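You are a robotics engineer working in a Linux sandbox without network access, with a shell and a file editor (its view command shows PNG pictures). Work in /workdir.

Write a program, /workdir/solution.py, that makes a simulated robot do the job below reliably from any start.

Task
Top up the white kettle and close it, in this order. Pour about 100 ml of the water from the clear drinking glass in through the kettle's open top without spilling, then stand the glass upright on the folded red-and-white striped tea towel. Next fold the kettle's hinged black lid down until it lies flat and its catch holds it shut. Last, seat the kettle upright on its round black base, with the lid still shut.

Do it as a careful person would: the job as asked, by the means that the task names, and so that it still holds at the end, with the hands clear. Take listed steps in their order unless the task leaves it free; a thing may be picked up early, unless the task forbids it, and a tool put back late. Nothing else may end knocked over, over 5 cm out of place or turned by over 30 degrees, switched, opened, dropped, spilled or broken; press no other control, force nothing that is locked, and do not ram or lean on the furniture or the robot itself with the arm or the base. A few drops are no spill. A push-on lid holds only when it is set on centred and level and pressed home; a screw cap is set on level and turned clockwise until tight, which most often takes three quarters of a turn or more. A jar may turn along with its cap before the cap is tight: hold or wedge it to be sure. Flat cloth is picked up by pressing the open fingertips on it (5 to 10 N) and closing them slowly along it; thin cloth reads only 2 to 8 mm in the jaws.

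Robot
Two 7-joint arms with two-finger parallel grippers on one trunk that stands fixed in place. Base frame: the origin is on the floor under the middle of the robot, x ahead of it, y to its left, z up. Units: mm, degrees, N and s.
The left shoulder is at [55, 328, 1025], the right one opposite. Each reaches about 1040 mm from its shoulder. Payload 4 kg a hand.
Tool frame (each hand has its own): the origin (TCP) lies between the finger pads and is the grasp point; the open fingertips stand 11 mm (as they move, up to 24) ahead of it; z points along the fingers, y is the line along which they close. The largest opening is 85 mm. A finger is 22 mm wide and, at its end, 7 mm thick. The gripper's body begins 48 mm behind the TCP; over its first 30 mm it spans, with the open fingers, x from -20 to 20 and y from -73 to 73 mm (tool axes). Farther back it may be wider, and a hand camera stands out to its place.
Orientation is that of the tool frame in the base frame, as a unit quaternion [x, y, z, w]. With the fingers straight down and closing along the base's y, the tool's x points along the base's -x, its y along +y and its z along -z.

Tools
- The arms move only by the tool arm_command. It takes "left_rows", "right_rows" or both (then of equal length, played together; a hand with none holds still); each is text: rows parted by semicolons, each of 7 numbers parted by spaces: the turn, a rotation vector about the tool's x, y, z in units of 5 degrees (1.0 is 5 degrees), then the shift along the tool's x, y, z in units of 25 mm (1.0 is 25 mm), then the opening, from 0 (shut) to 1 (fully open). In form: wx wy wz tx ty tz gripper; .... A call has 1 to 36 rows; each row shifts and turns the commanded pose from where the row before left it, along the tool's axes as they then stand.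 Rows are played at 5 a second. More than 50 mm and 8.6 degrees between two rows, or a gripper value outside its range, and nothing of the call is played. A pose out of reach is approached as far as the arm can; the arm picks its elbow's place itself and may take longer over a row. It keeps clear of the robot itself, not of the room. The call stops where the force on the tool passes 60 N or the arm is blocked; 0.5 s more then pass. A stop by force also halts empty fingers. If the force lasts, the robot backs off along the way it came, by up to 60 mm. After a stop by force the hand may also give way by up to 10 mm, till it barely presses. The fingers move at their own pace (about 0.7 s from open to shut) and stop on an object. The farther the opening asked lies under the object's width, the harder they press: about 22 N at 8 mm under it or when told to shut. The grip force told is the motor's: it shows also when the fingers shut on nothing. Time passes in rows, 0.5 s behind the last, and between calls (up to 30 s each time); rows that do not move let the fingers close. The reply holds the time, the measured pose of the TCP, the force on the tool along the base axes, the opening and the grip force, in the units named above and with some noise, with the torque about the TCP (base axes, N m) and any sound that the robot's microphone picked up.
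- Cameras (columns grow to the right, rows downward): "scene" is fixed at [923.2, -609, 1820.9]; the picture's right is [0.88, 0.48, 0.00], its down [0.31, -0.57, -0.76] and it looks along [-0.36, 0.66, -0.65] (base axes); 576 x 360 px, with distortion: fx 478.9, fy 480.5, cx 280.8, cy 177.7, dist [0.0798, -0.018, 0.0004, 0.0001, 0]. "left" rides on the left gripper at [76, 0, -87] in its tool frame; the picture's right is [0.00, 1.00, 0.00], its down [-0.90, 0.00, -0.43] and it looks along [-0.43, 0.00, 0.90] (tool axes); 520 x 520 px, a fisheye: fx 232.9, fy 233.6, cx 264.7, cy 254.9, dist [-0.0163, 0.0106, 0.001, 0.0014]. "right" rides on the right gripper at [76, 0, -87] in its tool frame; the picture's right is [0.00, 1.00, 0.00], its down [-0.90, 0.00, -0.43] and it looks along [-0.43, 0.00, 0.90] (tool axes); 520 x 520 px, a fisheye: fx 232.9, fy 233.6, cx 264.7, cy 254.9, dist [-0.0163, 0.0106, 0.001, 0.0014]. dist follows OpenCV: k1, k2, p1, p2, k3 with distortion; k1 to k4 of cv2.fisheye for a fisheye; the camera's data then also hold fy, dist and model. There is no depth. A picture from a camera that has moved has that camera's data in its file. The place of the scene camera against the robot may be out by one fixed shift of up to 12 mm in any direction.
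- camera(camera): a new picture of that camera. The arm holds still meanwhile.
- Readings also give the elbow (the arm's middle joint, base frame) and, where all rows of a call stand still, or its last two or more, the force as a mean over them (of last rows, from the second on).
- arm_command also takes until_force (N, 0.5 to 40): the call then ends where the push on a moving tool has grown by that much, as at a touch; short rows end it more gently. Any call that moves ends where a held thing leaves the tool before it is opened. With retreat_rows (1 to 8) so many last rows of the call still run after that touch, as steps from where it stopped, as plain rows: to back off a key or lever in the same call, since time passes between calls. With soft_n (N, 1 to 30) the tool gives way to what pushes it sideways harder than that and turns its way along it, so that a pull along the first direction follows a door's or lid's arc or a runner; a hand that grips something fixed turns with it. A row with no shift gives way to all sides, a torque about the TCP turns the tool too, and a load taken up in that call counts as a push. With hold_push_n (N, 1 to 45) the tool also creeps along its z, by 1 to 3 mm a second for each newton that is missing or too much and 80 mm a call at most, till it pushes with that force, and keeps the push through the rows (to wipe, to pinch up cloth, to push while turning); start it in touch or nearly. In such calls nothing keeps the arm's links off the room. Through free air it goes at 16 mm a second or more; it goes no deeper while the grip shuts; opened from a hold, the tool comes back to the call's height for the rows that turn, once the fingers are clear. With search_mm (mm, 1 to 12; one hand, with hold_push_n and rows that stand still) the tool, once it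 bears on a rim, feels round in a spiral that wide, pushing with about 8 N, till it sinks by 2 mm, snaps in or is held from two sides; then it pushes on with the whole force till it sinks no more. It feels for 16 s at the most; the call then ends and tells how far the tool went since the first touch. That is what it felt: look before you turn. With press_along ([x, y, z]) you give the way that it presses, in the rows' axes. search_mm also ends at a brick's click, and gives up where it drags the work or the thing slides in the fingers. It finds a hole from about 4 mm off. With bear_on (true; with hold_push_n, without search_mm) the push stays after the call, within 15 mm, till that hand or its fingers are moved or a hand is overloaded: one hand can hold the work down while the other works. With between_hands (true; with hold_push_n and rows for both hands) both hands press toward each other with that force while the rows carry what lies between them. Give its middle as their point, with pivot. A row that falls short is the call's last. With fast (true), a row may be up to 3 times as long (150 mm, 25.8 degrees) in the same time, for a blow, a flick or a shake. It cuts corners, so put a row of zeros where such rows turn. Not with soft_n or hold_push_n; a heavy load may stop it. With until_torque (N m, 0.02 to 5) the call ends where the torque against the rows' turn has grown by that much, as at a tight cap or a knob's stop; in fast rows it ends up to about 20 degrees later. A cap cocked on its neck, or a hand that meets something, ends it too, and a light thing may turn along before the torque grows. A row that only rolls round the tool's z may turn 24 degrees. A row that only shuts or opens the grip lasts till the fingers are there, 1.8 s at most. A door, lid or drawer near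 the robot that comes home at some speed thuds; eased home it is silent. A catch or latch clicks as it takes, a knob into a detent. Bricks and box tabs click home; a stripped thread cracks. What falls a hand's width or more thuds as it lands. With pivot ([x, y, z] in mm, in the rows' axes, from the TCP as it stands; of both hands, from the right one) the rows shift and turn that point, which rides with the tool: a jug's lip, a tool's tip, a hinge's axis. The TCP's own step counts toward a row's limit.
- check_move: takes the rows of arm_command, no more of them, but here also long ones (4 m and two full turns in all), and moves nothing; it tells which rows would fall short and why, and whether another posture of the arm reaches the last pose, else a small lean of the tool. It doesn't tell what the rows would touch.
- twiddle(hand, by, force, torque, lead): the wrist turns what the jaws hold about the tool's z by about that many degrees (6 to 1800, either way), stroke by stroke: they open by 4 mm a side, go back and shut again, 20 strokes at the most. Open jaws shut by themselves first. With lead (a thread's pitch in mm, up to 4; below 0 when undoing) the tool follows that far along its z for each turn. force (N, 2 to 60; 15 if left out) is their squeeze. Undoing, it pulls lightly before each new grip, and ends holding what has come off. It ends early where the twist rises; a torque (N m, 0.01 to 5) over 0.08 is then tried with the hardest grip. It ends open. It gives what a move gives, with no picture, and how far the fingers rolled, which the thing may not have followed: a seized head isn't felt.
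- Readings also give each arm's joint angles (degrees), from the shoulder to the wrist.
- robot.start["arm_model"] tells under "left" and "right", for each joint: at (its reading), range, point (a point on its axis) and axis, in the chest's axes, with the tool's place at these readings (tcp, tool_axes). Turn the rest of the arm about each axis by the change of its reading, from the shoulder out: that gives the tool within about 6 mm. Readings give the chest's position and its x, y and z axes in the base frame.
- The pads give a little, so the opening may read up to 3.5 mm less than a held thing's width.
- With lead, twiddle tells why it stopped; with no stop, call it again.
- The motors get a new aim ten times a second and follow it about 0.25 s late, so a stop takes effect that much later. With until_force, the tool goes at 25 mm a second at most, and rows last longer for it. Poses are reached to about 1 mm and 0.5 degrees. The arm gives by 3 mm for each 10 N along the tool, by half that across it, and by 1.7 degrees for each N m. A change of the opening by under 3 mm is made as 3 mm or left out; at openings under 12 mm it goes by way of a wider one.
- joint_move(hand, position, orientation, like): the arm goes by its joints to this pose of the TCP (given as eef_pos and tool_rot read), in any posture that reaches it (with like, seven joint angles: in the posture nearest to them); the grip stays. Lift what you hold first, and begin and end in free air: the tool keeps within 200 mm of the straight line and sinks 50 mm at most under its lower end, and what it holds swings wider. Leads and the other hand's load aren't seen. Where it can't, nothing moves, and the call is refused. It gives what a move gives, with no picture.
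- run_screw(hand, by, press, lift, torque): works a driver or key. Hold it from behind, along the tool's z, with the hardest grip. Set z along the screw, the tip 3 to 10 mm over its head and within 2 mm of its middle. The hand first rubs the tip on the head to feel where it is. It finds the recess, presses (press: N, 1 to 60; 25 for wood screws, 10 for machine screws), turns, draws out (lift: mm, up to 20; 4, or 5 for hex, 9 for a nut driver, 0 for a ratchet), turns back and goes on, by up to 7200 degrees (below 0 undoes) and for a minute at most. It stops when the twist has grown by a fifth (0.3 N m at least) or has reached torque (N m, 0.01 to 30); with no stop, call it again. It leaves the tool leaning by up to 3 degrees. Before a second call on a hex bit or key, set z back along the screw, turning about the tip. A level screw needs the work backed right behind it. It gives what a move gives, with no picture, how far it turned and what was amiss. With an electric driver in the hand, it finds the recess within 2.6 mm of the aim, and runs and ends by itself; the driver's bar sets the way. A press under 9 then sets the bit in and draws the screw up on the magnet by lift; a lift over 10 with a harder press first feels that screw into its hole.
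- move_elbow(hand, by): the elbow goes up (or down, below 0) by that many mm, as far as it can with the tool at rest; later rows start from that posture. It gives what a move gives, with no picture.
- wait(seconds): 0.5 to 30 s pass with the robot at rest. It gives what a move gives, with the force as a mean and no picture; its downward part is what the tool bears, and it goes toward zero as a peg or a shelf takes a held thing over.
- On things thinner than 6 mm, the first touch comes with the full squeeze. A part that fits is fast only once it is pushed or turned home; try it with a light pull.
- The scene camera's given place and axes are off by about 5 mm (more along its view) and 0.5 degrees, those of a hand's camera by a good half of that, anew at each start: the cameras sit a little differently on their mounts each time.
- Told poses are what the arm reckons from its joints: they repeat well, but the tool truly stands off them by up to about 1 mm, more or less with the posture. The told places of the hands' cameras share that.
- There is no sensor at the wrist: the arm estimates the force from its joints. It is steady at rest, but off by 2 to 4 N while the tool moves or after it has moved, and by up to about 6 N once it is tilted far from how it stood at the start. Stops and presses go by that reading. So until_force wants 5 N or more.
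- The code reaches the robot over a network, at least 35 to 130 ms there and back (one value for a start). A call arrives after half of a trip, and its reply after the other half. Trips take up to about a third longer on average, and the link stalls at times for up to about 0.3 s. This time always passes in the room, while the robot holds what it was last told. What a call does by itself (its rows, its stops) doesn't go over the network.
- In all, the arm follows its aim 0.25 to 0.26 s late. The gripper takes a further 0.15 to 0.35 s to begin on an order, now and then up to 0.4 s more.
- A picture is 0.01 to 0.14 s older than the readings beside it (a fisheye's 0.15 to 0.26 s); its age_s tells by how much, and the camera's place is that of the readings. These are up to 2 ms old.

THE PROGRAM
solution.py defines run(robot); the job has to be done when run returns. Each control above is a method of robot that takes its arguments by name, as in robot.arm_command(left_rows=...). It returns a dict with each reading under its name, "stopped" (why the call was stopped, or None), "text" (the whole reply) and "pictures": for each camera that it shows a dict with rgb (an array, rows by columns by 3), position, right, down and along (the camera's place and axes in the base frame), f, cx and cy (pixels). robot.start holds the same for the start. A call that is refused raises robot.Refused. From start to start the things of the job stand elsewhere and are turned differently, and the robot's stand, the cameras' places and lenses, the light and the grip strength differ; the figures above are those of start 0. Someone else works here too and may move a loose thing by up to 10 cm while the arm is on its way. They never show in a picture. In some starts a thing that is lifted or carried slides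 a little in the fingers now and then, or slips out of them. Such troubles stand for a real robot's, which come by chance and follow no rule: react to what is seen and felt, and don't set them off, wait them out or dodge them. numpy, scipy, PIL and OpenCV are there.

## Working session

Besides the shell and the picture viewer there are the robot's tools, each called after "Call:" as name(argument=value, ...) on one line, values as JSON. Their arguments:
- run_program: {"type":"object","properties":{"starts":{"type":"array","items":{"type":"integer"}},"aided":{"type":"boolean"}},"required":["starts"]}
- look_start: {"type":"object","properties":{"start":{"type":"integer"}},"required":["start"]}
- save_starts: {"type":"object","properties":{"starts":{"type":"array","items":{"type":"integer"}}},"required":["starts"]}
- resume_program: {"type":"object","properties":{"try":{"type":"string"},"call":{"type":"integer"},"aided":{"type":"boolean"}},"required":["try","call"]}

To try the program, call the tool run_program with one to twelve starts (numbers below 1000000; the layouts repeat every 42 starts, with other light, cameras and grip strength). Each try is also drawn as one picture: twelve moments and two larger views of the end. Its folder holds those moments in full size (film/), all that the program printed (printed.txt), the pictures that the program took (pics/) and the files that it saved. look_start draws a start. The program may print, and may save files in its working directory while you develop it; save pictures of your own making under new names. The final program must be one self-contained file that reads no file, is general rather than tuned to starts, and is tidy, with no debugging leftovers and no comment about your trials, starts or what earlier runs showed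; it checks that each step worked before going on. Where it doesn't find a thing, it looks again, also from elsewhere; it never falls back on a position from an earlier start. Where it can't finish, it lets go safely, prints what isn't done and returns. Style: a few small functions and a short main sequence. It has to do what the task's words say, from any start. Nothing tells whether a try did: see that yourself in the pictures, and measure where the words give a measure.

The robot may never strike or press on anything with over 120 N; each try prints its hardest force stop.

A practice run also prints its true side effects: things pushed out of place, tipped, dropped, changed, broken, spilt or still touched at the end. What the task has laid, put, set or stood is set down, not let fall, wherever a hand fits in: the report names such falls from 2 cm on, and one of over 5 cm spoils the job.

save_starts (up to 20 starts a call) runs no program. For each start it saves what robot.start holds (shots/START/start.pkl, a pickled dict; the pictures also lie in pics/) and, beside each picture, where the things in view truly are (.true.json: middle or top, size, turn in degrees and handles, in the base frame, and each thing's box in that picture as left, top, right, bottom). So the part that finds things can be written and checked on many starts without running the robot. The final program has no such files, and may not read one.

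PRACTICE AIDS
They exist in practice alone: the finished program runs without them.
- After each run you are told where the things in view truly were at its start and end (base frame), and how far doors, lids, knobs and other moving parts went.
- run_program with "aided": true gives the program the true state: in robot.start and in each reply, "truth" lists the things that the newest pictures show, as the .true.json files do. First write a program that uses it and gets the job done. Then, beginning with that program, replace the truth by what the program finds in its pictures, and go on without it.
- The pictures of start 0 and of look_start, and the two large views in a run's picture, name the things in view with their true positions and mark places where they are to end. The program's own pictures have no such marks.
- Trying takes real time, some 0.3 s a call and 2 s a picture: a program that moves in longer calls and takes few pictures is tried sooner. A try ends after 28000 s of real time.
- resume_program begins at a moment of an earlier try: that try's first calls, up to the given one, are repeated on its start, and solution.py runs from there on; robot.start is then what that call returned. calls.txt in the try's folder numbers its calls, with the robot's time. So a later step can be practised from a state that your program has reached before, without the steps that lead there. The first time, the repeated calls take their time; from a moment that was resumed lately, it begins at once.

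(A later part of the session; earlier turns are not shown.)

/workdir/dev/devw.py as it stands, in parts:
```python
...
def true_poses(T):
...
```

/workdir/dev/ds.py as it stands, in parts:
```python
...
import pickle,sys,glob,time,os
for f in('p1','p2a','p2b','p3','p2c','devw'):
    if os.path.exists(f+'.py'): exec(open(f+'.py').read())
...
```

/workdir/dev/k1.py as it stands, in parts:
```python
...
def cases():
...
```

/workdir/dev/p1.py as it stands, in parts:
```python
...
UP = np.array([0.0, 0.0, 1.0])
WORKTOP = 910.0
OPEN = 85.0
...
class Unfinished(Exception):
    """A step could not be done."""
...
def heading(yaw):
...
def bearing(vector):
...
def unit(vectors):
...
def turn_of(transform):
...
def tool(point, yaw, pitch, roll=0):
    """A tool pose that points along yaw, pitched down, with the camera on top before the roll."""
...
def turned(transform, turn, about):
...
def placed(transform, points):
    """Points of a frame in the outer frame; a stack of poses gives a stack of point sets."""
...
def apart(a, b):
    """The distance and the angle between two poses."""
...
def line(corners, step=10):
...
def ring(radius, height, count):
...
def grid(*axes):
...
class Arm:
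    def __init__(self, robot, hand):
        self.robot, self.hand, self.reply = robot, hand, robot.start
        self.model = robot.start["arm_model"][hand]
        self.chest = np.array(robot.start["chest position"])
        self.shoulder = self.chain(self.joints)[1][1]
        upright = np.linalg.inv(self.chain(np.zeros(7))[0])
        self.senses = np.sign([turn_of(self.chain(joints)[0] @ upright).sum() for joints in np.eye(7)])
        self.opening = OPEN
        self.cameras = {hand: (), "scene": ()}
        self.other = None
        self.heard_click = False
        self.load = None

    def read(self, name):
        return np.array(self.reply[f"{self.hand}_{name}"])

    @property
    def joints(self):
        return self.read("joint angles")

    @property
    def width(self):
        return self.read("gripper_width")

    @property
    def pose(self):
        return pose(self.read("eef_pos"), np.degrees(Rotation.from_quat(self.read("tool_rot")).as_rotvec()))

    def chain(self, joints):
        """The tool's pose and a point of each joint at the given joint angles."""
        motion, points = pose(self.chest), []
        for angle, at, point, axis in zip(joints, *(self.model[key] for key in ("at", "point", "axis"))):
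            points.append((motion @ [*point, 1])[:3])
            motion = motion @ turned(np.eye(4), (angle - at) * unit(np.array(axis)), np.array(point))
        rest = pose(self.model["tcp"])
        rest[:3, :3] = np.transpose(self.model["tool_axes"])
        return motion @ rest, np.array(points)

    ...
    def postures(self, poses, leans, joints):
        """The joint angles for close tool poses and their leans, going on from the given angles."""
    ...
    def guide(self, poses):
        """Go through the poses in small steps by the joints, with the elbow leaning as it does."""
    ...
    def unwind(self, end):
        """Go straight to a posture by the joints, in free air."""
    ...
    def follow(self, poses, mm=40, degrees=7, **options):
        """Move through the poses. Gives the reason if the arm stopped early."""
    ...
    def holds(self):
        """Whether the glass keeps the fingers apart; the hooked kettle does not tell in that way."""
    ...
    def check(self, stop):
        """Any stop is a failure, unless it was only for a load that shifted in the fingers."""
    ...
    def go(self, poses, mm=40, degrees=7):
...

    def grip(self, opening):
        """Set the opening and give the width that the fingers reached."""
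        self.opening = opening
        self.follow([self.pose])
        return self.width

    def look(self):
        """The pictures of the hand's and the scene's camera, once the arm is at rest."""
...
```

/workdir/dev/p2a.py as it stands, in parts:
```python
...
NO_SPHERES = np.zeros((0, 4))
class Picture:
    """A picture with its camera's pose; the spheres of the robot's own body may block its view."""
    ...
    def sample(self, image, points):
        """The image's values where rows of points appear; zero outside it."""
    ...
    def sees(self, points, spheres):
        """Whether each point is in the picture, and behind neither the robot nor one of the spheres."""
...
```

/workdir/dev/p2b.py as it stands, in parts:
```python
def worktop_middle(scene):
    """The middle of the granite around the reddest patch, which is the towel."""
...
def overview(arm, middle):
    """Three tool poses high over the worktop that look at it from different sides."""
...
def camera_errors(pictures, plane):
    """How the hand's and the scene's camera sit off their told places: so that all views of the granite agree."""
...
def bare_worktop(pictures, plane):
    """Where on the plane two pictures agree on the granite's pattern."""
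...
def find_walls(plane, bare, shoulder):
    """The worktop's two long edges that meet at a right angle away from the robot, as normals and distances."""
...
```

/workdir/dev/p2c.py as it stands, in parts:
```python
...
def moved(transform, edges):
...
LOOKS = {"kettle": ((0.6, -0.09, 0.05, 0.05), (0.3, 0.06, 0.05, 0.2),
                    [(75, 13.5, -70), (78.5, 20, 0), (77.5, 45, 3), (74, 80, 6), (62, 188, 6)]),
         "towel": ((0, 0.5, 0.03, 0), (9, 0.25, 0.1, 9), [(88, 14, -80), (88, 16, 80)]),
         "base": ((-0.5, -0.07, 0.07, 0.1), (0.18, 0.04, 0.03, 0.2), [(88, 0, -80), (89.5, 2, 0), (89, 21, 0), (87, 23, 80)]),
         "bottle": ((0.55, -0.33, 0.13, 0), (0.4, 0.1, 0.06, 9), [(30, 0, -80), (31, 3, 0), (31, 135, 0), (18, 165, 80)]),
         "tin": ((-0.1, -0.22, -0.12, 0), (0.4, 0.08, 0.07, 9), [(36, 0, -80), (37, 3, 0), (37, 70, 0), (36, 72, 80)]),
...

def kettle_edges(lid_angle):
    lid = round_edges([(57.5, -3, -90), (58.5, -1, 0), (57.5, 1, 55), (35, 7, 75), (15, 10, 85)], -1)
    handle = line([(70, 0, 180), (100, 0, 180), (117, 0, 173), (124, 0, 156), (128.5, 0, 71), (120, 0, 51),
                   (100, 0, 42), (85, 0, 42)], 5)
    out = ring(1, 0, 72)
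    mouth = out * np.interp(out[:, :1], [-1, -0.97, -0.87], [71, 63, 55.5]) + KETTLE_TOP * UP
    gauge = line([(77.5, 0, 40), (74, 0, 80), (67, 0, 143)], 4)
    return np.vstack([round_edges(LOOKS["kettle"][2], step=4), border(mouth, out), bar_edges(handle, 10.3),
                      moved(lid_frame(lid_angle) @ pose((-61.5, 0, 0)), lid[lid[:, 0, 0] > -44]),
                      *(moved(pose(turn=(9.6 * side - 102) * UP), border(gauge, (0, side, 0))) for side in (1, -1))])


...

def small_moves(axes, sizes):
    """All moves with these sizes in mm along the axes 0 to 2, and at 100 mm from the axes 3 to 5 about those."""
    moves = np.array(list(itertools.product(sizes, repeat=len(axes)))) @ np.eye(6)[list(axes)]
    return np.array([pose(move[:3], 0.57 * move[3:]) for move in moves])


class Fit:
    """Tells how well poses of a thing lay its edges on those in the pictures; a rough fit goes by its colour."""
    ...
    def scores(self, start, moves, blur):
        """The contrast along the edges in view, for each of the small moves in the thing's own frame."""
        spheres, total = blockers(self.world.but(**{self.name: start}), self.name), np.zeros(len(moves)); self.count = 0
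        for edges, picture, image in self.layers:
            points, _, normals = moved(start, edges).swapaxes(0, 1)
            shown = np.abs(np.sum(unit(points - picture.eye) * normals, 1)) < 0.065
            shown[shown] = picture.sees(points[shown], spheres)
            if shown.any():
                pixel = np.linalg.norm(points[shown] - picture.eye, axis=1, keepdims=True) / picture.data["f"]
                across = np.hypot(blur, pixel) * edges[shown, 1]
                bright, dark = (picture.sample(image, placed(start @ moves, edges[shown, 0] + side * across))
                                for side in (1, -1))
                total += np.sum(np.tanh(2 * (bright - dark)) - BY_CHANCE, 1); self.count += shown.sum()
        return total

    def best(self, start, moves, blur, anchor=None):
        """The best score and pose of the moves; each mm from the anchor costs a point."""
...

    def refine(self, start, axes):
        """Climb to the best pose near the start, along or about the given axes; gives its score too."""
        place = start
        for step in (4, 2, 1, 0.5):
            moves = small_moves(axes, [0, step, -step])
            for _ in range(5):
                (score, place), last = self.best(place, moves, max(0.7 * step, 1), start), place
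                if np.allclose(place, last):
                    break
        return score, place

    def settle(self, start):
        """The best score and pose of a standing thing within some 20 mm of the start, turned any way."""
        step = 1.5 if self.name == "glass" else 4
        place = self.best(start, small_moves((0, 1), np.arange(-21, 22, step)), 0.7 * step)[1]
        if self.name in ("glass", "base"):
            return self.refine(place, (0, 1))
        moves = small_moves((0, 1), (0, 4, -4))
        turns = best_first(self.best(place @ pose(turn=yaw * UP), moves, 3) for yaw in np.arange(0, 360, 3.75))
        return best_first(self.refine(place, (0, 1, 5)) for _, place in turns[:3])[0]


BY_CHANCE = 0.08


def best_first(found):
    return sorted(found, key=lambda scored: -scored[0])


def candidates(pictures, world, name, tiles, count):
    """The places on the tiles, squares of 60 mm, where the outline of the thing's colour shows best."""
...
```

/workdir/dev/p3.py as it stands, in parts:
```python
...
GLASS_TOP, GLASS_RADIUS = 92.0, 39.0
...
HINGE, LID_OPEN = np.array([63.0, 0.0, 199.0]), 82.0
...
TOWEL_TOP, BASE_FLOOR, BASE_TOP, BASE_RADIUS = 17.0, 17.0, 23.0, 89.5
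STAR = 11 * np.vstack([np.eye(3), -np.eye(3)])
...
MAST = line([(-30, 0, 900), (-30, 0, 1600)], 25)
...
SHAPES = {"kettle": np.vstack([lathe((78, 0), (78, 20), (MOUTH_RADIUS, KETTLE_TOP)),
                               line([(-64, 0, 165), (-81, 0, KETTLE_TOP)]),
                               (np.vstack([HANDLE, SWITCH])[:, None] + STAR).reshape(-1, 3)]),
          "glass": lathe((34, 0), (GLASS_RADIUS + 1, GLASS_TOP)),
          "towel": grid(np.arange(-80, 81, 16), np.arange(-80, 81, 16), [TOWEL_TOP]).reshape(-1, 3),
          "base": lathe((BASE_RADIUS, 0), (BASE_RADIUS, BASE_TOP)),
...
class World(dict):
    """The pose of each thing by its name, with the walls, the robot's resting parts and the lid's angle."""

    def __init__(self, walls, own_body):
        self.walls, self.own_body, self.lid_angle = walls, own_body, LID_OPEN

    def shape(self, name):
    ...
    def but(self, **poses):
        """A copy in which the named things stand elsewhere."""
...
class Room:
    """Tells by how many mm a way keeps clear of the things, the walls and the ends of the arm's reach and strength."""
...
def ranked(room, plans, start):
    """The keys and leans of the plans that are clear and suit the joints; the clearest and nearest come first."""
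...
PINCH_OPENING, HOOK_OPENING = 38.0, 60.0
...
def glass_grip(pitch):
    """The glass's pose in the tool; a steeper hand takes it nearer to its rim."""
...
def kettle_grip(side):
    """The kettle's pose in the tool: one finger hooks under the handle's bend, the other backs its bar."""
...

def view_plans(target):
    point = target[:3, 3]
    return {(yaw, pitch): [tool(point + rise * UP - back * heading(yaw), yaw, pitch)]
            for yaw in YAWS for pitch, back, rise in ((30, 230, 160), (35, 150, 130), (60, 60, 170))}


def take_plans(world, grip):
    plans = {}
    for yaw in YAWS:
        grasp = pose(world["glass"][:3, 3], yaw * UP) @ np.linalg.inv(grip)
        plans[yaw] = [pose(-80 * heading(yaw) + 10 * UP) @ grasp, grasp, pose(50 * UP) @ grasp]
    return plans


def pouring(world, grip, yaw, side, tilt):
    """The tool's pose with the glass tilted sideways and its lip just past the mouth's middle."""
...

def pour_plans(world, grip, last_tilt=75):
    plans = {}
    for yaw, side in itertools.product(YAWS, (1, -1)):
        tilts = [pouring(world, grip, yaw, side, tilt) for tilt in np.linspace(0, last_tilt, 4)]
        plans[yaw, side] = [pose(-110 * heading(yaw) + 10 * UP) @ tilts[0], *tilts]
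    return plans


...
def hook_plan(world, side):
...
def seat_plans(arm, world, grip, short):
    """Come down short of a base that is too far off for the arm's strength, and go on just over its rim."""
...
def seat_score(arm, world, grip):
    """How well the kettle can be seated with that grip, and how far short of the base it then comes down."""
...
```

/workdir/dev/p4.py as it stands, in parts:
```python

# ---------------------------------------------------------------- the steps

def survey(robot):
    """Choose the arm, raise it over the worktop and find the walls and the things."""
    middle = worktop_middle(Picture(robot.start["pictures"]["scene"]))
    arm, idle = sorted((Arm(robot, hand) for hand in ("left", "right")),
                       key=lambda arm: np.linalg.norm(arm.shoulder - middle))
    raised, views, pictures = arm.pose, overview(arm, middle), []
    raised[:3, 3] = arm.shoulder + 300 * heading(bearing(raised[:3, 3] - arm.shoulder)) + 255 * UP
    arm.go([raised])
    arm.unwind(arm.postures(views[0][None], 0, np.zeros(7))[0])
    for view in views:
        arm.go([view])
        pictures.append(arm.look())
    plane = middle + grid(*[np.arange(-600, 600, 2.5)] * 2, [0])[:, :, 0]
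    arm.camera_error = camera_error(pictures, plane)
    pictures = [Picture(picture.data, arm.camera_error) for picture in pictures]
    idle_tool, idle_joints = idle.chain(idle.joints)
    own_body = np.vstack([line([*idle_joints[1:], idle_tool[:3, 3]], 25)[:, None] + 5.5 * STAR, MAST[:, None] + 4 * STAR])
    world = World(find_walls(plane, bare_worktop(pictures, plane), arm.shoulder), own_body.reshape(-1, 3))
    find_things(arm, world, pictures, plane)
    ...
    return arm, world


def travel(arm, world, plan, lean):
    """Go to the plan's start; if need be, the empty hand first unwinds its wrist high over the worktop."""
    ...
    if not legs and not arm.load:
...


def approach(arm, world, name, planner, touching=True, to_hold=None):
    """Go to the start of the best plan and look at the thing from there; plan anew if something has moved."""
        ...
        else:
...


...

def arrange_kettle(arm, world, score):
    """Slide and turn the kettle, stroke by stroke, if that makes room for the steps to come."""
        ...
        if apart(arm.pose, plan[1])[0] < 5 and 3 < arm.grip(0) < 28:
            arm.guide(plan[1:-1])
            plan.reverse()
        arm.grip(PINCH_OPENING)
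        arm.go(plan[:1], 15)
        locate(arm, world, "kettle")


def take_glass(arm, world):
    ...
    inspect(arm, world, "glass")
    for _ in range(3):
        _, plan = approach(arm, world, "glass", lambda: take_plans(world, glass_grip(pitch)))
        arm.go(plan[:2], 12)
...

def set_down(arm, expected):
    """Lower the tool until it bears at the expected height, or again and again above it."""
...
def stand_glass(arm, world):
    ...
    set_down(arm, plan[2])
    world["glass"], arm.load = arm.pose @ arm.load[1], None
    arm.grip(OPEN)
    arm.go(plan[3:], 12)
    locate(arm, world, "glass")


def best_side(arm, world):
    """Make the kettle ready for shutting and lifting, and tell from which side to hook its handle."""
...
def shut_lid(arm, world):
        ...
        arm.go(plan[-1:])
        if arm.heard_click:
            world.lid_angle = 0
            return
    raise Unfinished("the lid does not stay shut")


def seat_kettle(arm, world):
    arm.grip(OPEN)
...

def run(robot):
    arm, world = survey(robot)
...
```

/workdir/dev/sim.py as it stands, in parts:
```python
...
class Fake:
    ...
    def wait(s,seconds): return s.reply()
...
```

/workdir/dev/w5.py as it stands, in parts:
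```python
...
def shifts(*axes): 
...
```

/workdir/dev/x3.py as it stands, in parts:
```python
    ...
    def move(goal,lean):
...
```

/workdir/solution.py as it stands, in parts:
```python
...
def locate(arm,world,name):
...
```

```bash
cd /workdir/dev
python - <<'E'
s=open('p2c.py').read()
s=s.replace('''def small_moves(axes, sizes):
    """All moves with these sizes in mm along the axes 0 to 2, and at 100 mm from the axes 3 to 5 about those."""
    moves = np.array(list(itertools.product(sizes, repeat=len(axes)))) @ np.eye(6)[list(axes)]
    return np.array([pose(move[:3], 0.57 * move[3:]) for move in moves])
''','''def small_moves(axes, sizes, about=np.zeros(3)):
    """All moves with these sizes in mm along the axes 0 to 2, and at 100 mm from the axes 3 to 5 about those."""
    moves = np.array(list(itertools.product(sizes, repeat=len(axes)))) @ np.eye(6)[list(axes)]
    return np.array([pose(about + move[:3], 0.57 * move[3:]) for move in moves]) @ pose(-about)
''')
s=s.replace("; self.count = 0","").replace("; self.count += shown.sum()","")
s=s.replace('''    def refine(self, start, axes):
        """Climb to the best pose near the start, along or about the given axes; gives its score too."""
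        place = start
        for step in (4, 2, 1, 0.5):
            moves = small_moves(axes, [0, step, -step])
''','''    def refine(self, start, hanging=False):
        """Climb to the best pose near the start; gives its score too. Only a hanging thing may tilt or rise."""
        place, axes = start, range(6) if hanging else (0, 1) if self.name in ROUND else (0, 1, 5)
        for step in (4, 2, 1, 0.5):
            moves = small_moves(axes, [0, step, -step], hanging * np.array([50, 0, 130]))
''')
s=s.replace('''        if self.name in ("glass", "base"):
            return self.refine(place, (0, 1))
''','''        if self.name in ROUND:
            return self.refine(place)
''').replace("self.refine(place, (0, 1, 5)) for","self.refine(place) for")
s=s.replace('''BY_CHANCE = 0.08


def best_first''','''def best_first''').replace('''

def kettle_edges(''','''ROUND = ("glass", "base")
BY_CHANCE = 0.08


def kettle_edges(''')
open('p2c.py','w').write(s)
s=open('p3.py').read()
s=s.replace('''    def __init__(self, walls, own_body):
        self.walls, self.own_body, self.lid_angle = walls, own_body, LID_OPEN
''','''    def __init__(self, walls, own_body, tiles=None):
        self.walls, self.own_body, self.tiles = walls, own_body, tiles
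        self.lid_angle, self.fill = LID_OPEN, 0
''')
a=s.index('def view_plans'); b=s.index('def take_plans')
s=s[:a]+'''def view_plans(point, load):
    """Poses that look at the point; a load stays upright."""
    if load:
        return {yaw: [pose(point + 150 * UP - 230 * heading(yaw), yaw * UP) @ np.linalg.inv(load[1])] for yaw in YAWS}
    return {(yaw, pitch): [tool(point + rise * UP - back * heading(yaw), yaw, pitch)]
            for yaw in YAWS for pitch, back, rise in ((30, 230, 160), (35, 150, 130), (60, 60, 170))}


'''+s[b:]
s=s.replace('''def pour_plans(world, grip, last_tilt=75):''','''def pour_plans(world, grip):''').replace("np.linspace(0, last_tilt, 4)","(0, 25, 50, 77)")
open('p3.py','w').write(s)
E
cat > p2d.py <<'E'


# ---------------------------------------------------------------- keeping track

SEEN = {"kettle": 160, "towel": 70, "base": 22, "glass": 40}
NEARBY = grid(*[np.arange(-120, 121, 60)] * 2, [0]).reshape(-1, 3)


def search(pictures, world, name, tiles, *guesses):
    """The best score and pose of a standing thing, from the guesses and the likeliest places on the tiles."""
    starts = [*guesses, *(place for _, place in candidates(pictures, world, name, tiles, 3))]
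    return best_first(map(Fit(pictures, world, name).settle, starts))[0]


def discover(pictures, world):
    """Add the things that are still missing; those that are only in the way need no exact place."""
    for name in [name for name in LOOKS if name not in world]:
        if name in SEEN:
            score, place = search(pictures, world, name, world.tiles)
        else:
            score, place = candidates(pictures, world, name, world.tiles, 1)[0]
        if score > SEEN.get(name, 2):
            world[name] = place


def follow_up(pictures, world, name):
    """The score and pose of a thing at its known place, or at another nearby that fits clearly better."""
    known = world[name]
    here = Fit(pictures, world, name).refine(known)
    if here[0] < 2 * SEEN[name]:
        there = search(pictures, world, name, known[:3, 3] + NEARBY, known)
        if there[0] > 1.2 * here[0] + 10:
            return there
    return here


def read_lid(pictures, world):
    def score(angle):
        trial = world.but()
        trial.lid_angle = angle
        return Fit(pictures, trial, "kettle").best(world["kettle"], np.eye(4)[None], 2)[0] + 15 * (angle == world.lid_angle)

    return max(np.linspace(0, LID_OPEN, 11), key=score)


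def fit_rim(picture, glass):
    """The pose of the held glass, which may have slid along its axis, from the dark line of its rim."""
    lines = np.tanh(3 * cv2.morphologyEx(picture.light, cv2.MORPH_BLACKHAT, np.ones((11, 11))))
    lines, rim = cv2.GaussianBlur(lines, (0, 0), 1), ring(38.3, GLASS_TOP, 120)
    slides = np.array([pose(shift) for shift in itertools.product(range(-7, 8), range(-3, 4), range(-45, 26))])
    for moves in (slides, *[small_moves((0, 1, 2, 4), np.arange(-1, 1.1, 0.5), GLASS_TOP * UP)] * 3):
        places = glass @ moves
        glass = places[picture.sample(lines, placed(places, rim)).sum(1).argmax()]
    return glass


BOWL = np.array([(31.5, 8.0), (37.2, GLASS_TOP)])
VOLUMES = np.arange(5.0, 290.0)
LIP_HEAD = 3.5


def volume_under(glass, levels):
    """The ml that the glass holds up to each level."""
    radii, heights = np.linspace(*BOWL, 85).T
    dry = glass[2, 3] + heights * glass[2, 2] - np.reshape(levels, (-1, 1))
    dry = np.clip(dry / np.hypot(radii * np.hypot(*glass[2, :2]), 0.6), -1, 1)
    return np.trapezoid(radii ** 2 * (np.arccos(dry) - dry * np.sqrt(1 - dry ** 2)), heights) / 1000


def tilt_to_keep(volume):
    """The tilt at which that much stays in the glass; the flow ends with the water a little over the lip."""
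    tilts = np.arange(90, 20, -2)
    kept = [volume_under(pose(turn=(0, tilt, 0)) @ pose(-BOWL[1, 0] * heading(0) - GLASS_TOP * UP), LIP_HEAD)[0]
            for tilt in tilts]
    return np.interp(volume, kept, tilts)


def fill_scores(picture, glass):
    """For each volume, how well the far edge of its surface shows; the water is darker and cooler than the air."""
    low, high = (placed(glass, ring(radius, height, 96)) for radius, height in BOWL)
    levels = np.arange(low[:, 2].min(), high[:, 2].min(), 0.25)
    part = (levels[:, None] - low[:, 2]) / (high - low)[:, 2]
    shore, up = low + part[..., None] * (high - low), 1.3 * unit(high - low)
    far = np.sum(unit(shore - picture.eye) * unit(high - high.mean(0)), -1) > 0.25
    contrast = sum(np.tanh(3 * (picture.sample(image, shore + up) - picture.sample(image, shore - up)))
                   for image in (picture.light, -picture.coolness))
    return np.interp(VOLUMES, volume_under(glass, levels), np.sum(contrast * (far & (0 < part) & (part < 0.93)), 1))


def track_load(arm, world, pictures):
    """Correct the held thing's place in the hand; a look at the glass also tells of its fill."""
    name, grip = arm.load
    if name == "glass":
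        if not arm.holds():
            raise Unfinished("the glass has slipped from the hand")
        world[name] = fit_rim(pictures[0], arm.pose @ arm.first_grip)
        world.fill = world.fill + fill_scores(pictures[0], world[name])
    else:
        fit, hook = Fit(pictures, world, name), np.array([118, 0, 168])
        swings = [arm.pose @ grip @ turned(np.eye(4), part * np.array([-3, 0, 7]), hook) for part in (0, 1, -1)]
        world[name] = best_first(fit.refine(swing, hanging=True) for swing in swings)[0][1]
    arm.load = name, np.linalg.inv(arm.pose) @ world[name]


def observe(arm, world, target=None):
    """Look, and correct the places of the load, the target and whatever has been moved. Tells if the target showed."""
    pictures, shown = arm.look(), False
    if arm.load:
        track_load(arm, world, pictures)
    for name in SEEN:
        if name in world and not (arm.load and name == arm.load[0]):
            score, place = follow_up(pictures, world, name)
            if score > SEEN[name] and (name == target or apart(place, world[name])[0] > 25):
                world[name] = place
                shown |= name == target
    if shown and target == "kettle":
        world.lid_angle = read_lid(pictures, world)
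    return shown
E
python - <<'E'
s=open('p4.py').read()
a=s.index('def survey'); b=s.index('def travel')
s=s[:a]+'''def overlook(arm, middle):
    """Raise the arm over the worktop; gives three pictures from its hand and one of the scene."""
    raised, views, pictures = arm.pose, overview(arm, middle), []
    raised[:3, 3] = arm.shoulder + 300 * heading(bearing(raised[:3, 3] - arm.shoulder)) + 255 * UP
    arm.go([raised])
    arm.unwind(arm.postures(views[0][None], 0, np.zeros(7))[0])
    for view in views:
        arm.go([view])
        pictures.append(arm.look())
    return [hand for hand, _ in pictures] + [pictures[-1][1]]


def calibrate(arm, pictures, plane):
    """Learn from the granite how the cameras sit and show colours; gives the corrected pictures and the bare granite."""
    errors = camera_errors(pictures, plane)
    kinds = [0, 0, 0, 1]
    pictures = [Picture(picture.data, picture.body, errors[kind]) for picture, kind in zip(pictures, kinds)]
    bare = bare_worktop(pictures[:3], plane)
    spots = plane[bare][None, ::7]
    colours = [picture.sample(cv2.blur(picture.colour, (7, 7)), spots)[picture.sees(spots, NO_SPHERES)] for picture in pictures]
    learnt = [(errors[0], np.median(np.vstack(colours[:3]), 0)), (errors[1], np.median(colours[3], 0))]
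    arm.cameras = dict(zip(arm.cameras, learnt))
    return [Picture(picture.data, picture.body, *learnt[kind]) for picture, kind in zip(pictures, kinds)], bare


def survey(robot):
    """Choose the arm that is nearer to the work, and find the walls and the things."""
    middle = worktop_middle(Picture(robot.start["pictures"]["scene"]))
    arm, idle = sorted((Arm(robot, hand) for hand in ("left", "right")),
                       key=lambda arm: np.linalg.norm(arm.shoulder - middle))
    arm.other = idle
    plane = middle + grid(*[np.arange(-600, 600, 2.5)] * 2, [0])[:, :, 0]
    pictures, bare = calibrate(arm, overlook(arm, middle), plane)
    normals, distances = find_walls(plane, bare, arm.shoulder)
    tiles = plane[::24, ::24].reshape(-1, 3)
    tiles = tiles[(cKDTree(plane[bare][::5]).query(tiles)[0] < 140) & np.all(tiles @ normals.T < distances + 10, 1)]
    idle_limbs = line([*idle.chain(idle.joints)[1][1:], idle.pose[:3, 3]], 25)
    own_body = np.vstack([idle_limbs[:, None] + 5.5 * STAR, MAST[:, None] + 4 * STAR]).reshape(-1, 3)
    world = World((normals, distances), own_body, tiles)
    discover(pictures, world)
    for name in SEEN:
        if name not in world:
            look_for(arm, world, name, middle)
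    footprints = np.vstack([placed(world[name], SHAPES[name]) for name in SEEN])
    world.walls = normals, np.maximum(distances, np.max(footprints @ normals.T, 0) + 2)
    return arm, world


'''+s[b:]
a=s.index('def approach'); b=s.index('def arrange_kettle')
s=s[:a]+'''def go_to(arm, world, plans, touched=(), to_hold=None):
    """Go to the start of the best plan that can be reached; gives its key, or None."""
    room = Room(arm, world, touched, arm.load or to_hold, arm.width)
    for key, lean in itertools.islice(ranked(room, plans, arm.pose), 12):
        if travel(arm, world, plans[key], lean):
            return key
    return None


def look_for(arm, world, name, near):
    """Search for a thing from several places around a point."""
    for offset in (0 * UP, *ring(150, 60, 4)):
        if go_to(arm, world, view_plans(near + offset, arm.load)) is not None:
            if name in world and observe(arm, world, name):
                return
            score, place = search(arm.look(), world, name, world.tiles)
            if score > 1.2 * SEEN[name]:
                world[name] = place
                return
    raise Unfinished(f"the {name} cannot be found")


def approach(arm, world, name, planner, touching=True, to_hold=None):
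    """Go to the start of the best plan and look at the thing from there; plan anew if something has moved."""
    for attempt in range(5):
        key, before = go_to(arm, world, planner(), (name,) * touching, to_hold), world.but()
        if key is None:
            raise Unfinished(f"there is no clear way to the {name}")
        if not observe(arm, world, name) and not attempt and not arm.hooks:
            look_for(arm, world, name, world[name][:3, 3])
        elif all(apart(before[other], world[other])[0] < 15 for other in world if other != arm.holding):
            plans = planner()
            if key in plans:
                return key, plans[key]
    raise Unfinished(f"the {name} does not stay in its place")


def inspect(arm, world, name):
    approach(arm, world, name, lambda: view_plans(world[name][:3, 3], None), touching=False)


'''+s[b:]
s=s.replace('''            arm.guide(plan[1:-1])
            plan.reverse()
        arm.grip(PINCH_OPENING)
        arm.go(plan[:1], 15)
        locate(arm, world, "kettle")
''','''            arm.guide(plan[1:-1])
            world["kettle"] = world["kettle"] @ stroke
            plan.reverse()
        arm.grip(PINCH_OPENING)
        arm.go(plan[:1], 15)
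        observe(arm, world, "kettle")
''')
a=s.index('    for _ in range(3):\n        _, plan = approach(arm, world, "glass"'); b=s.index('def set_down')
s=s[:a]+'''    for attempt in range(4):
        _, plan = approach(arm, world, "glass", lambda: take_plans(world, glass_grip(pitch)))
        stand, world.fill = world["glass"], 0
        arm.go(plan[:2], 12)
        arm.load = "glass", glass_grip(pitch)
        arm.first_grip = arm.load[1]
        arm.grip(0)
        if arm.holds():
            arm.follow(plan[2:], 6)
        if arm.holds():
            observe(arm, world)
            if apart(arm.load[1], arm.first_grip)[0] < 12 or attempt > 1:
                return
            set_down(arm, stand @ np.linalg.inv(arm.load[1]))
        world["glass"], arm.load = stand, None
        arm.grip(OPEN)
        arm.go(plan[:1], 15)
    raise Unfinished("the glass cannot be held")


def pour(arm, world):
    """Gauge the water, tilt the glass as far as keeps all but the portion, gauge again and top up if need be."""
    (yaw, side), plan = approach(arm, world, "kettle", lambda: pour_plans(world, arm.load[1]), False)
    if world.lid_angle < 60:
        raise Unfinished("the kettle's lid is not open")

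    def tilt(start, end, step):
        tilts = np.linspace(start, end, 1 + int(np.ceil(abs(end - start) / step)))
        arm.glide([pouring(world, arm.load[1], yaw, side, angle) for angle in tilts], 20)

    def gauge(*tilts):
        for start, end in zip(tilts, tilts[1:]):
            tilt(start, end, 5)
            track_load(arm, world, arm.look())
        return VOLUMES[world.fill.argmax()]

    full = gauge(0, 0, 15, 30)
    goal = aim = full - PORTION
    for _ in range(3):
        steepest = tilt_to_keep(aim)
        tilt(30, steepest, 2)
        arm.robot.wait(seconds=2)
        tilt(steepest, 30, 7)
        world.fill = -np.abs(VOLUMES - goal)
        left = gauge(30, 30, 10, 20, 30)
        print(' water %.0f -> %.0f at %.1f' % (full, left, steepest), end='')
        if left < goal + 10:
            break
        aim -= left - goal
    tilt(30, 0, 6)
    arm.go(plan[:1], 20)


'''+s[b:]
s=s.replace('''    world["glass"], arm.load = arm.pose @ arm.load[1], None
    arm.grip(OPEN)
    arm.go(plan[3:], 12)
    locate(arm, world, "glass")
''','''    world["glass"], arm.load = pose([*(arm.pose @ arm.load[1])[:2, 3], WORKTOP + TOWEL_TOP]), None
    arm.grip(OPEN)
    arm.go(plan[3:], 12)
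    if not observe(arm, world, "glass"):
        inspect(arm, world, "glass")
    if apart(world["glass"], world["towel"])[0] > 50:
        raise Unfinished("the glass does not stand on the towel")
''')
s=s.replace('''        if arm.heard_click:
            world.lid_angle = 0
            return
''','''        if arm.heard_click:
            world.lid_angle = 0
        if observe(arm, world, "kettle") and world.lid_angle == 0 or arm.heard_click and world.lid_angle == 0:
            return
''')
a=s.index('def seat_kettle'); b=s.index('def run(')
s=s[:a]+'''def lift_kettle(arm, world, side):
    for _ in range(3):
        arm.grip(OPEN)
        inspect(arm, world, "kettle")
        load, stand = ("kettle", kettle_grip(side)), world["kettle"]
        _, plan = approach(arm, world, "kettle", lambda: {side: hook_plan(world, side)}, to_hold=load)
        arm.go(plan[:2], 12)
        arm.go(plan[2:3], 5)
        empty = arm.weight
        arm.grip(HOOK_OPENING)
        arm.load = "kettle", load[1] @ pose((-6, 9 * side, 4), (side, 3, 2 * side))
        arm.go(plan[3:], 6)
        observe(arm, world)
        print(' lift %.0f' % (arm.weight - empty), end='')
        if arm.weight - empty > 7:
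            return
        world["kettle"], arm.load = stand, None
        arm.grip(OPEN)
        arm.go([arm.pose @ pose(-70 * UP)], 12)
    raise Unfinished("the kettle cannot be lifted")


def lower_kettle(arm, world):
    """Bring the kettle down into the base; go up and down again while its cord draws the base aside."""
    short = seat_score(arm, world, arm.load[1])[1]
    print(' short', short, end='')
    yaw, plan = approach(arm, world, "base", lambda: seat_plans(arm, world, arm.load[1], short))
    arm.go(plan[:2], 6)
    for attempt in range(5):
        if attempt:
            arm.follow([pose(14 * UP) @ arm.pose], 3)
        observe(arm, world, "base")
        if short:
            arm.follow(seat_plans(arm, world, arm.load[1], short)[yaw][2:3], 3)
            observe(arm, world, "base")
        plan = seat_plans(arm, world, arm.load[1], short)[yaw]
        arm.follow([plan[2], pose(-1 * UP) @ plan[3]], 2)
        observe(arm, world, "base")
        print(' off', (world["kettle"] - world["base"])[:3, 3], 'F%.0f' % arm.weight, end='')
        if off_centre(world) < 6:
            return


def off_centre(world):
    return np.hypot(*(world["kettle"] - world["base"])[:2, 3])


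def unhook(arm, world, side, height):
    arm.follow([pose(-5 * UP) @ arm.pose], 3)
    kettle, arm.load, arm.opening = world["kettle"], None, OPEN
    world["kettle"] = pose([*kettle[:2, 3], height], bearing(kettle[:3, 0]) * UP)
    away, low = hook_plan(world, side)[:2]
    arm.go([low, low, away], 6)


def seat_kettle(arm, world):
    arm.grip(OPEN)
    inspect(arm, world, "base")
    side = best_side(arm, world)
    for _ in range(3):
        lift_kettle(arm, world, side)
        lower_kettle(arm, world)
        unhook(arm, world, side, WORKTOP + BASE_FLOOR)
        observe(arm, world, "kettle")
        inspect(arm, world, "kettle")
        observe(arm, world, "base")
        print(' final', (world["kettle"] - world["base"])[:2, 3], 'lid', world.lid_angle, end='')
        if off_centre(world) < 10:
            return
    raise Unfinished("the kettle does not sit on its base")


'''+s[b:]
s=s.replace("# ---------------------------------------------------------------- the steps\n","# ---------------------------------------------------------------- the steps\n\nPORTION = 100.0\n\n")
open('p4.py','w').write(s)
s=open('p1.py').read()
s=s.replace("        self.load = None\n","        self.load = self.first_grip = None\n")
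s=s.replace('''    @property
    def pose(self):''','''    @property
    def weight(self):
        return -self.read("ft_force")[2]

    @property
    def holding(self):
        return self.load and self.load[0]

    @property
    def hooks(self):
        return self.holding == "kettle"

    @property
    def pose(self):''')
s=s.replace('''    def grip(self, opening):''','''    def glide(self, poses, mm):
        """Move through close poses without a halt, unless the load shifts."""
        for _ in range(4):
            stop = self.follow(poses, mm)
            self.check(stop)
            if not stop:
                return
            poses = poses[np.argmin([sum(apart(self.pose, step)) for step in poses]):]

    def grip(self, opening):''')
open('p1.py','w').write(s)
E
cat > aid.py <<'E'

# ---- dev harness: logging, and comparing perception with the truth
import pickle,sys,traceback,time
np.set_printoptions(precision=1,suppress=True,linewidth=200)
LOG=[]; TRACE=[]; TRUTH={}; META={}; FRESH=set()
class Proxy:
    def __init__(s,robot): s._r=robot; s.start=robot.start; s.Refused=robot.Refused; s.n=0; s.last=robot.start; s.note(robot.start)
    def note(s,r):
        for t in r.get('truth',[]): TRUTH.setdefault(t['name'],{}).update(t); FRESH.add(t['name'])
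    def __getattr__(s,name):
        def call(**k):
            r=getattr(s._r,name)(**k); s.n+=1
            if name=='camera':
                if k['camera']!='scene': FRESH.clear()
                s.note(r); st=[f.name for f in traceback.extract_stack()]
                LOG.append(dict(where=[x for x in st if x in globals() and x not in('run','look','_real','_observe')],n=s.n,cam=k['camera'],pic=r['pictures'][k['camera']],truth=r.get('truth'),all=copy.deepcopy(TRUTH),last={a:b for a,b in s.last.items() if a not in('pictures','truth')}))
            elif name!='check_move':
                s.last=r; TRACE.append((s.n,name,{a:b for a,b in r.items() if a not in('pictures','truth')}))
                if 'heard' in r['text']: print(' [%d'%s.n,[l for l in r['text'].split('\n') if 'heard' in l][0][7:40]+']',end='')
            return r
        return call
LIMIT={'kettle':5,'glass':5,'base':6,'towel':22,'bottle':20,'tin':20}
def compare(world,names):
    W=true_poses(TRUTH)
    for n in names:
        if n in W and n in world:
            e,a=np.hypot(*(world[n]-W[n])[:2,3]),apart(world[n],W[n])[1]
            if e>LIMIT[n] or (n=='kettle' and a>4): print(' ERR%d %s %.0f'%(len(LOG)-2,n[:2],e)+('/%.0f'%a if n=='kettle' else ''),end='')
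_observe=observe
def observe(arm,world,target=None):
    before=world.but(); load=arm.load; shown=_observe(arm,world,target)
    for l in LOG[-2:]: l.update(name=target,load=load,before=(dict(before),before.lid_angle),after=(dict(world),world.lid_angle),grip=arm.load)
    if target and not shown: print(' UNSEEN%d'%(len(LOG)-2),target[:2],end='')
    moved_=[n for n in world if n!=arm.holding and apart(before[n],world[n])[0]>15]
    for n in moved_: print(' MOVED%d %s %.0f'%(len(LOG)-2,n[:2],apart(before[n],world[n])[0]),end='')
    if before.lid_angle!=world.lid_angle: print(' LID%.0f'%world.lid_angle,end='')
    if TRUTH: compare(world,{target,*moved_,arm.holding if not arm.hooks or world['kettle'][2,3]<960 else None})
    return shown
_survey=survey
def survey(robot):
    arm,world=_survey(robot); META.update(hand=arm.hand,walls=world.walls,cameras=arm.cameras,idle=world.own_body,world=dict(world),tiles=world.tiles,middle=worktop_middle(Picture(robot.start["pictures"]["scene"])))
    n,d=world.walls; print('%s w%d'%(arm.hand[0],len(d)),end='')
    if len(d)==2:
        for nm,ex in(('bottle',(551,98)),('tin',(452,76))):
            if nm not in world or np.abs(d-n@world[nm][:3,3]-ex).max()>20: print(' ODD',nm,nm in world and d-n@world[nm][:3,3],end='')
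    compare(world,SEEN); return arm,world
_real=run
def run(robot):
    t=time.process_time()
    try: _real(Proxy(robot))
    except Exception as e: print(' FAILED',repr(e)[:130],[(f.name,f.lineno) for f in traceback.extract_tb(sys.exc_info()[2])][2:][-4:],end='')
    if 'kettle base' in TRUTH:
        W=true_poses(TRUTH); print(' END',(W['kettle']-W['base'])[:2,3],'z',TRUTH['kettle']['centre'][2]-1025,'tilt',TRUTH['kettle']['tilt'],end='')
    print(' cpu%.0f'%(time.process_time()-t))
    META['trace']=TRACE; META['start']={k:v for k,v in robot.start.items()}
    pickle.dump((META,LOG),open('log.pkl','wb'))
E
echo 'cd /workdir/dev; cat p1.py p2a.py p2b.py p3.py p2c.py p2d.py p4.py devw.py aid.py "$@" > ../solution.py; python -m py_compile ../solution.py' > mka.sh; sh mka.sh; python -c "
import numpy; print(numpy.__version__)"; sed -i "s/for f in('p1','p2a','p2b','p3','p2c','devw')/for f in('p1','p2a','p2b','p3','p2c','p2d','devw')/" ds.py; python - <<'E'
from ds import *
print([(v,round(tilt_to_keep(v),1)) for v in(30,40,50,65,80,100,140,200)],volume_under(np.eye(4),[30,60,92]))
E
```

```text
2.3.5
[(30, np.float64(77.2)), (40, np.float64(74.4)), (50, np.float64(71.8)), (65, np.float64(68.3)), (80, np.float64(65.1)), (100, np.float64(61.1)), (140, np.float64(53.8)), (200, np.float64(41.2))] [ 71.9 180.9 311. ]
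```

```bash
cd /workdir/dev; python - <<'E'
from k1 import *
seen=set()
for D,i,T,grip,W in cases():
    if D.name in seen or D.name[:3]=='029': continue
    seen.add(D.name); side=min((1,-1),key=lambda s:apart(kettle_grip(s),grip)[1]); E=np.linalg.inv(T@kettle_grip(side))@W['kettle']; print(D.name,side,E[:3,3].round(),turn_of(E).round())
E
```

```text
025_start0 -1 [ -5. -10.   5.] [-1.  3. -1.]
025_start10 1 [-3.  9.  4.] [0. 2. 1.]
025_start35 1 [-2.  7.  0.] [-1.  2.  1.]
030_start119 -1 [ -5. -10.   4.] [-1.  3. -2.]
030_start51 -1 [ -4. -11.   4.] [-2.  2. -2.]
030_start52 1 [-4.  8.  3.] [0. 3. 2.]
030_start64 -1 [ -6. -10.   6.] [-1.  3. -2.]
030_start76 -1 [-4. -9.  3.] [-1.  2. -3.]
030_start83 1 [-5.  6.  3.] [0. 3. 3.]
030_start84 -1 [ -5. -10.   3.] [-1.  3. -2.]
030_start92 -1 [-7. -5.  3.] [-1.  4. -5.]
```

Call:
run_program(starts=[1,3,5,7], aided=true)

```text
start 1: the program ran to its end; ended at 390 s after 261 calls; force stops 0; side effects: none; picture: runs/032_start1/film.png
truly, at the start (base frame, mm): drinking glass middle [608.0, 65.0, 956.0], turned 143.0 degrees; kettle middle [881.0, -23.0, 1008.0], turned 89.0 degrees; folded tea towel middle [604.0, 340.0, 918.0], turned 143.0 degrees; kettle lid middle [880.0, -1.0, 1166.0], turned to 81.8 degrees (shut 0.0, open 82.0); kettle base top [953.0, 324.0, 927.0], turned -107.0 degrees
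truly, at the end (base frame, mm): drinking glass middle [609.0, 332.0, 973.0], turned 132.0 degrees; kettle middle [933.0, 352.0, 1024.0], turned 128.0 degrees; folded tea towel middle [604.0, 340.0, 918.0], turned 143.0 degrees; kettle lid middle [950.0, 330.0, 1125.0], turned to -0.0 degrees (shut 0.0, open 82.0); kettle base middle [953.0, 324.0, 921.0], turned -17.0 degrees; kettle base cord middle [1048.0, 277.0, 962.0]; kettle base plug middle [1088.0, 140.0, 1080.0], turned -90.0 degrees; top kitchen unit drawer middle [725.0, 199.0, 787.0], slid to 0.0 (shut 0.0, open 475.0); empty condensed milk tin middle [1030.0, 30.0, 951.0], turned -180.0 degrees; washing-up liquid cap middle [1008.0, -69.0, 1091.0], turned -90.0 degrees; bottle of washing-up liquid middle [1008.0, -69.0, 1002.0], turned -90.0 degrees; second kitchen unit drawer middle [725.0, 199.0, 642.0], slid to 0.0 (shut 0.0, open 475.0)
truly, parts that move: kettle lid turns from 0 (shut) to 82 (open) degrees: 81.8 at the start, -0 to 82 on the way, -0 at the end; top kitchen unit drawer slides from 0 (shut) to 475 (open) mm: 0 at the start, 0 to 0 on the way, 0 at the end; kettle switch turns from 0 (shut) to 14 (open) degrees: 0 at the start, 0 to 0 on the way, 0 at the end; second kitchen unit drawer slides from 0 (shut) to 475 (open) mm: 0 at the start, 0 to 0 on the way, 0 at the end; tap spout turns from 0 (shut) to 60 (open) degrees: 0 at the start, 0 to 0 on the way, 0 at the end
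l w2 unwind water 154 -> 54 at 70.9 seats [ 1. 12.] arrange [ 0. 30.] arrange [60.  0.] [162 click] unwind seats [ 0. 12.] LID8 lift 7 short 15 off [ 0.2 -0.  16. ] F16 LID0 final [ 0.  -0.6] lid 0.0 END [0.3 2. ] z -1.0 tilt 0 cpu58

start 3: the program ran to its end; ended at 315 s after 209 calls; force stops 0; side effects: kettle base was pushed out of place; picture: runs/032_start3/film.png
truly, at the start (base frame, mm): drinking glass middle [616.0, -38.0, 956.0], turned 75.0 degrees; kettle middle [870.0, 63.0, 1008.0], turned -98.0 degrees; folded tea towel middle [626.0, 202.0, 918.0], turned 30.0 degrees; kettle lid middle [868.0, 41.0, 1166.0], turned to 81.8 degrees (shut 0.0, open 82.0); kettle base top [897.0, 303.0, 927.0], turned 85.0 degrees
truly, at the end (base frame, mm): drinking glass middle [614.0, 195.0, 973.0], turned 65.0 degrees; kettle middle [850.0, 197.0, 1008.0], turned 178.0 degrees; folded tea towel middle [626.0, 202.0, 918.0], turned 30.0 degrees; kettle lid middle [878.0, 196.0, 1109.0], turned to -0.0 degrees (shut 0.0, open 82.0); kettle base top [968.0, 355.0, 927.0], turned 93.0 degrees; kettle switch middle [829.0, 295.0, 932.0], turned to 0.0 degrees (shut 0.0, open 14.0); top kitchen unit drawer middle [725.0, 199.0, 787.0], slid to 0.0 (shut 0.0, open 475.0); kettle base middle [968.0, 355.0, 921.0], turned -177.0 degrees; kettle base cord middle [1000.0, 169.0, 970.0]; kettle base plug middle [1088.0, 140.0, 1080.0], turned -90.0 degrees; second kitchen unit drawer middle [725.0, 199.0, 642.0], slid to 0.0 (shut 0.0, open 475.0)
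truly, parts that move: kettle lid turns from 0 (shut) to 82 (open) degrees: 81.8 at the start, -0 to 81.9 on the way, -0 at the end; kettle switch turns from 0 (shut) to 14 (open) degrees: 0 at the start, 0 to 0 on the way, 0 at the end; top kitchen unit drawer slides from 0 (shut) to 475 (open) mm: 0 at the start, 0 to 0 on the way, 0 at the end; second kitchen unit drawer slides from 0 (shut) to 475 (open) mm: 0 at the start, 0 to 0 on the way, 0 at the end; tap spout turns from 0 (shut) to 60 (open) degrees: 0 at the start, 0 to 0 on the way, 0 at the end
l w2 ODD tin [482. 109.] unwind water 149 -> 50 at 72.1 ERR28 gl 6 seats [20. 20.] arrange [  0. -15.] [148 click] seats [20. 20.] lift 7 MOVED48 ke 101 MOVED48 ba 87 FAILED Unfinished('there is no clear way to the kettle') [('seat_kettle', 1355), ('lift_kettle', 1300), ('approach', 1152)] END [ -85.  -159.2] z -17.0 tilt 0 cpu34

start 5: the program ran to its end; ended at 443 s after 313 calls; force stops 0; side effects: none; picture: runs/032_start5/film.png
truly, at the start (base frame, mm): drinking glass middle [655.0, 134.0, 956.0], turned 72.0 degrees; kettle middle [914.0, 33.0, 1008.0], turned -89.0 degrees; folded tea towel middle [646.0, 362.0, 918.0], turned 129.0 degrees; kettle lid middle [915.0, 11.0, 1166.0], turned to 81.8 degrees (shut 0.0, open 82.0); kettle base top [934.0, 329.0, 927.0], turned 163.0 degrees
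truly, at the end (base frame, mm): drinking glass middle [651.0, 351.0, 973.0], turned 71.0 degrees; kettle middle [806.0, -39.0, 1008.0], turned 145.0 degrees; folded tea towel middle [646.0, 362.0, 918.0], turned 129.0 degrees; kettle lid middle [829.0, -55.0, 1109.0], turned to -0.0 degrees (shut 0.0, open 82.0); kettle base top [934.0, 329.0, 927.0], turned 163.0 degrees; kettle switch middle [842.0, 54.0, 932.0], turned to 0.0 degrees (shut 0.0, open 14.0); washing-up liquid cap middle [1058.0, -69.0, 1091.0], turned -90.0 degrees; bottle of washing-up liquid middle [1058.0, -69.0, 1002.0], turned -90.0 degrees; top kitchen unit drawer middle [775.0, 199.0, 787.0], slid to 0.0 (shut 0.0, open 475.0); plug middle [1072.0, -243.0, 926.0], turned -90.0 degrees; empty condensed milk tin middle [1080.0, 30.0, 951.0], turned -180.0 degrees
truly, parts that move: kettle lid turns from 0 (shut) to 82 (open) degrees: 81.8 at the start, -0 to 81.9 on the way, -0 at the end; kettle switch turns from 0 (shut) to 14 (open) degrees: 0 at the start, 0 to 0 on the way, 0 at the end; top kitchen unit drawer slides from 0 (shut) to 475 (open) mm: 0 at the start, 0 to 0 on the way, 0 at the end; second kitchen unit drawer slides from 0 (shut) to 475 (open) mm: 0 at the start, 0 to 0 on the way, 0 at the end; tap spout turns from 0 (shut) to 60 (open) degrees: 0 at the start, 0 to 0 on the way, 0 at the end
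l w2 unwind UNSEEN8 gl water 140 -> 45 at 74.4 seats [12. 20.] arrange [  0. -45.] arrange [  0. -45.] arrange [60. -0.] arrange [  0. -45.] LID74 [266 click] seats [12. 20.] LID8 lift 5 MOVED64 ke 143 ERR64 ke 6/3 LID0 FAILED Unfinished('there is no clear way to the kettle') [('seat_kettle', 1355), ('lift_kettle', 1300), ('approach', 1152)] END [-101.  -386.9] z -17.0 tilt 0 cpu53

start 7: the program ran to its end; ended at 298 s after 208 calls; force stops 0; side effects: none; picture: runs/032_start7/film.png
truly, at the start (base frame, mm): drinking glass middle [649.0, -24.0, 956.0], turned -72.0 degrees; kettle middle [843.0, 109.0, 1008.0], turned -102.0 degrees; folded tea towel middle [571.0, 227.0, 918.0], turned -1.0 degrees; kettle lid middle [839.0, 88.0, 1166.0], turned to 81.8 degrees (shut 0.0, open 82.0); kettle base top [915.0, 357.0, 927.0], turned 89.0 degrees
truly, at the end (base frame, mm): drinking glass middle [574.0, 226.0, 973.0], turned -83.0 degrees; kettle middle [909.0, 328.0, 1024.0], turned -109.0 degrees; folded tea towel middle [571.0, 227.0, 918.0], turned -1.0 degrees; kettle lid middle [918.0, 355.0, 1125.0], turned to -0.0 degrees (shut 0.0, open 82.0); kettle base top [915.0, 357.0, 927.0], turned 89.0 degrees; kettle switch middle [810.0, 336.0, 948.0], turned to 0.0 degrees (shut 0.0, open 14.0); kettle base middle [915.0, 357.0, 921.0], turned 179.0 degrees; kettle base cord middle [971.0, 196.0, 966.0]; top kitchen unit drawer middle [725.0, 249.0, 787.0], slid to 0.0 (shut 0.0, open 475.0); kettle base plug middle [1088.0, 190.0, 1080.0], turned -90.0 degrees; empty condensed milk tin middle [1030.0, 80.0, 951.0], turned -180.0 degrees; washing-up liquid cap middle [1008.0, -19.0, 1091.0], turned -90.0 degrees; bottle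 of washing-up liquid middle [1008.0, -19.0, 1002.0], turned -90.0 degrees; second kitchen unit drawer middle [725.0, 249.0, 642.0], slid to 0.0 (shut 0.0, open 475.0)
truly, parts that move: kettle lid turns from 0 (shut) to 82 (open) degrees: 81.8 at the start, -0 to 81.8 on the way, -0 at the end; kettle switch turns from 0 (shut) to 14 (open) degrees: 0 at the start, 0 to 0 on the way, 0 at the end; top kitchen unit drawer slides from 0 (shut) to 475 (open) mm: 0 at the start, 0 to 0 on the way, 0 at the end; second kitchen unit drawer slides from 0 (shut) to 475 (open) mm: 0 at the start, 0 to 0 on the way, 0 at the end; tap spout turns from 0 (shut) to 60 (open) degrees: 0 at the start, 0 to 0 on the way, 0 at the end
l w2 ODD tin False unwind water 160 -> 61 at 69.4 seats [20. 20.] [132 click] seats [20. 20.] lift 7 short 0 off [ 4.6 -2.8 17.1] F10 final [4.  0.7] lid 0.0 END [4.7 2.2] z -1.0 tilt 0 cpu41
```

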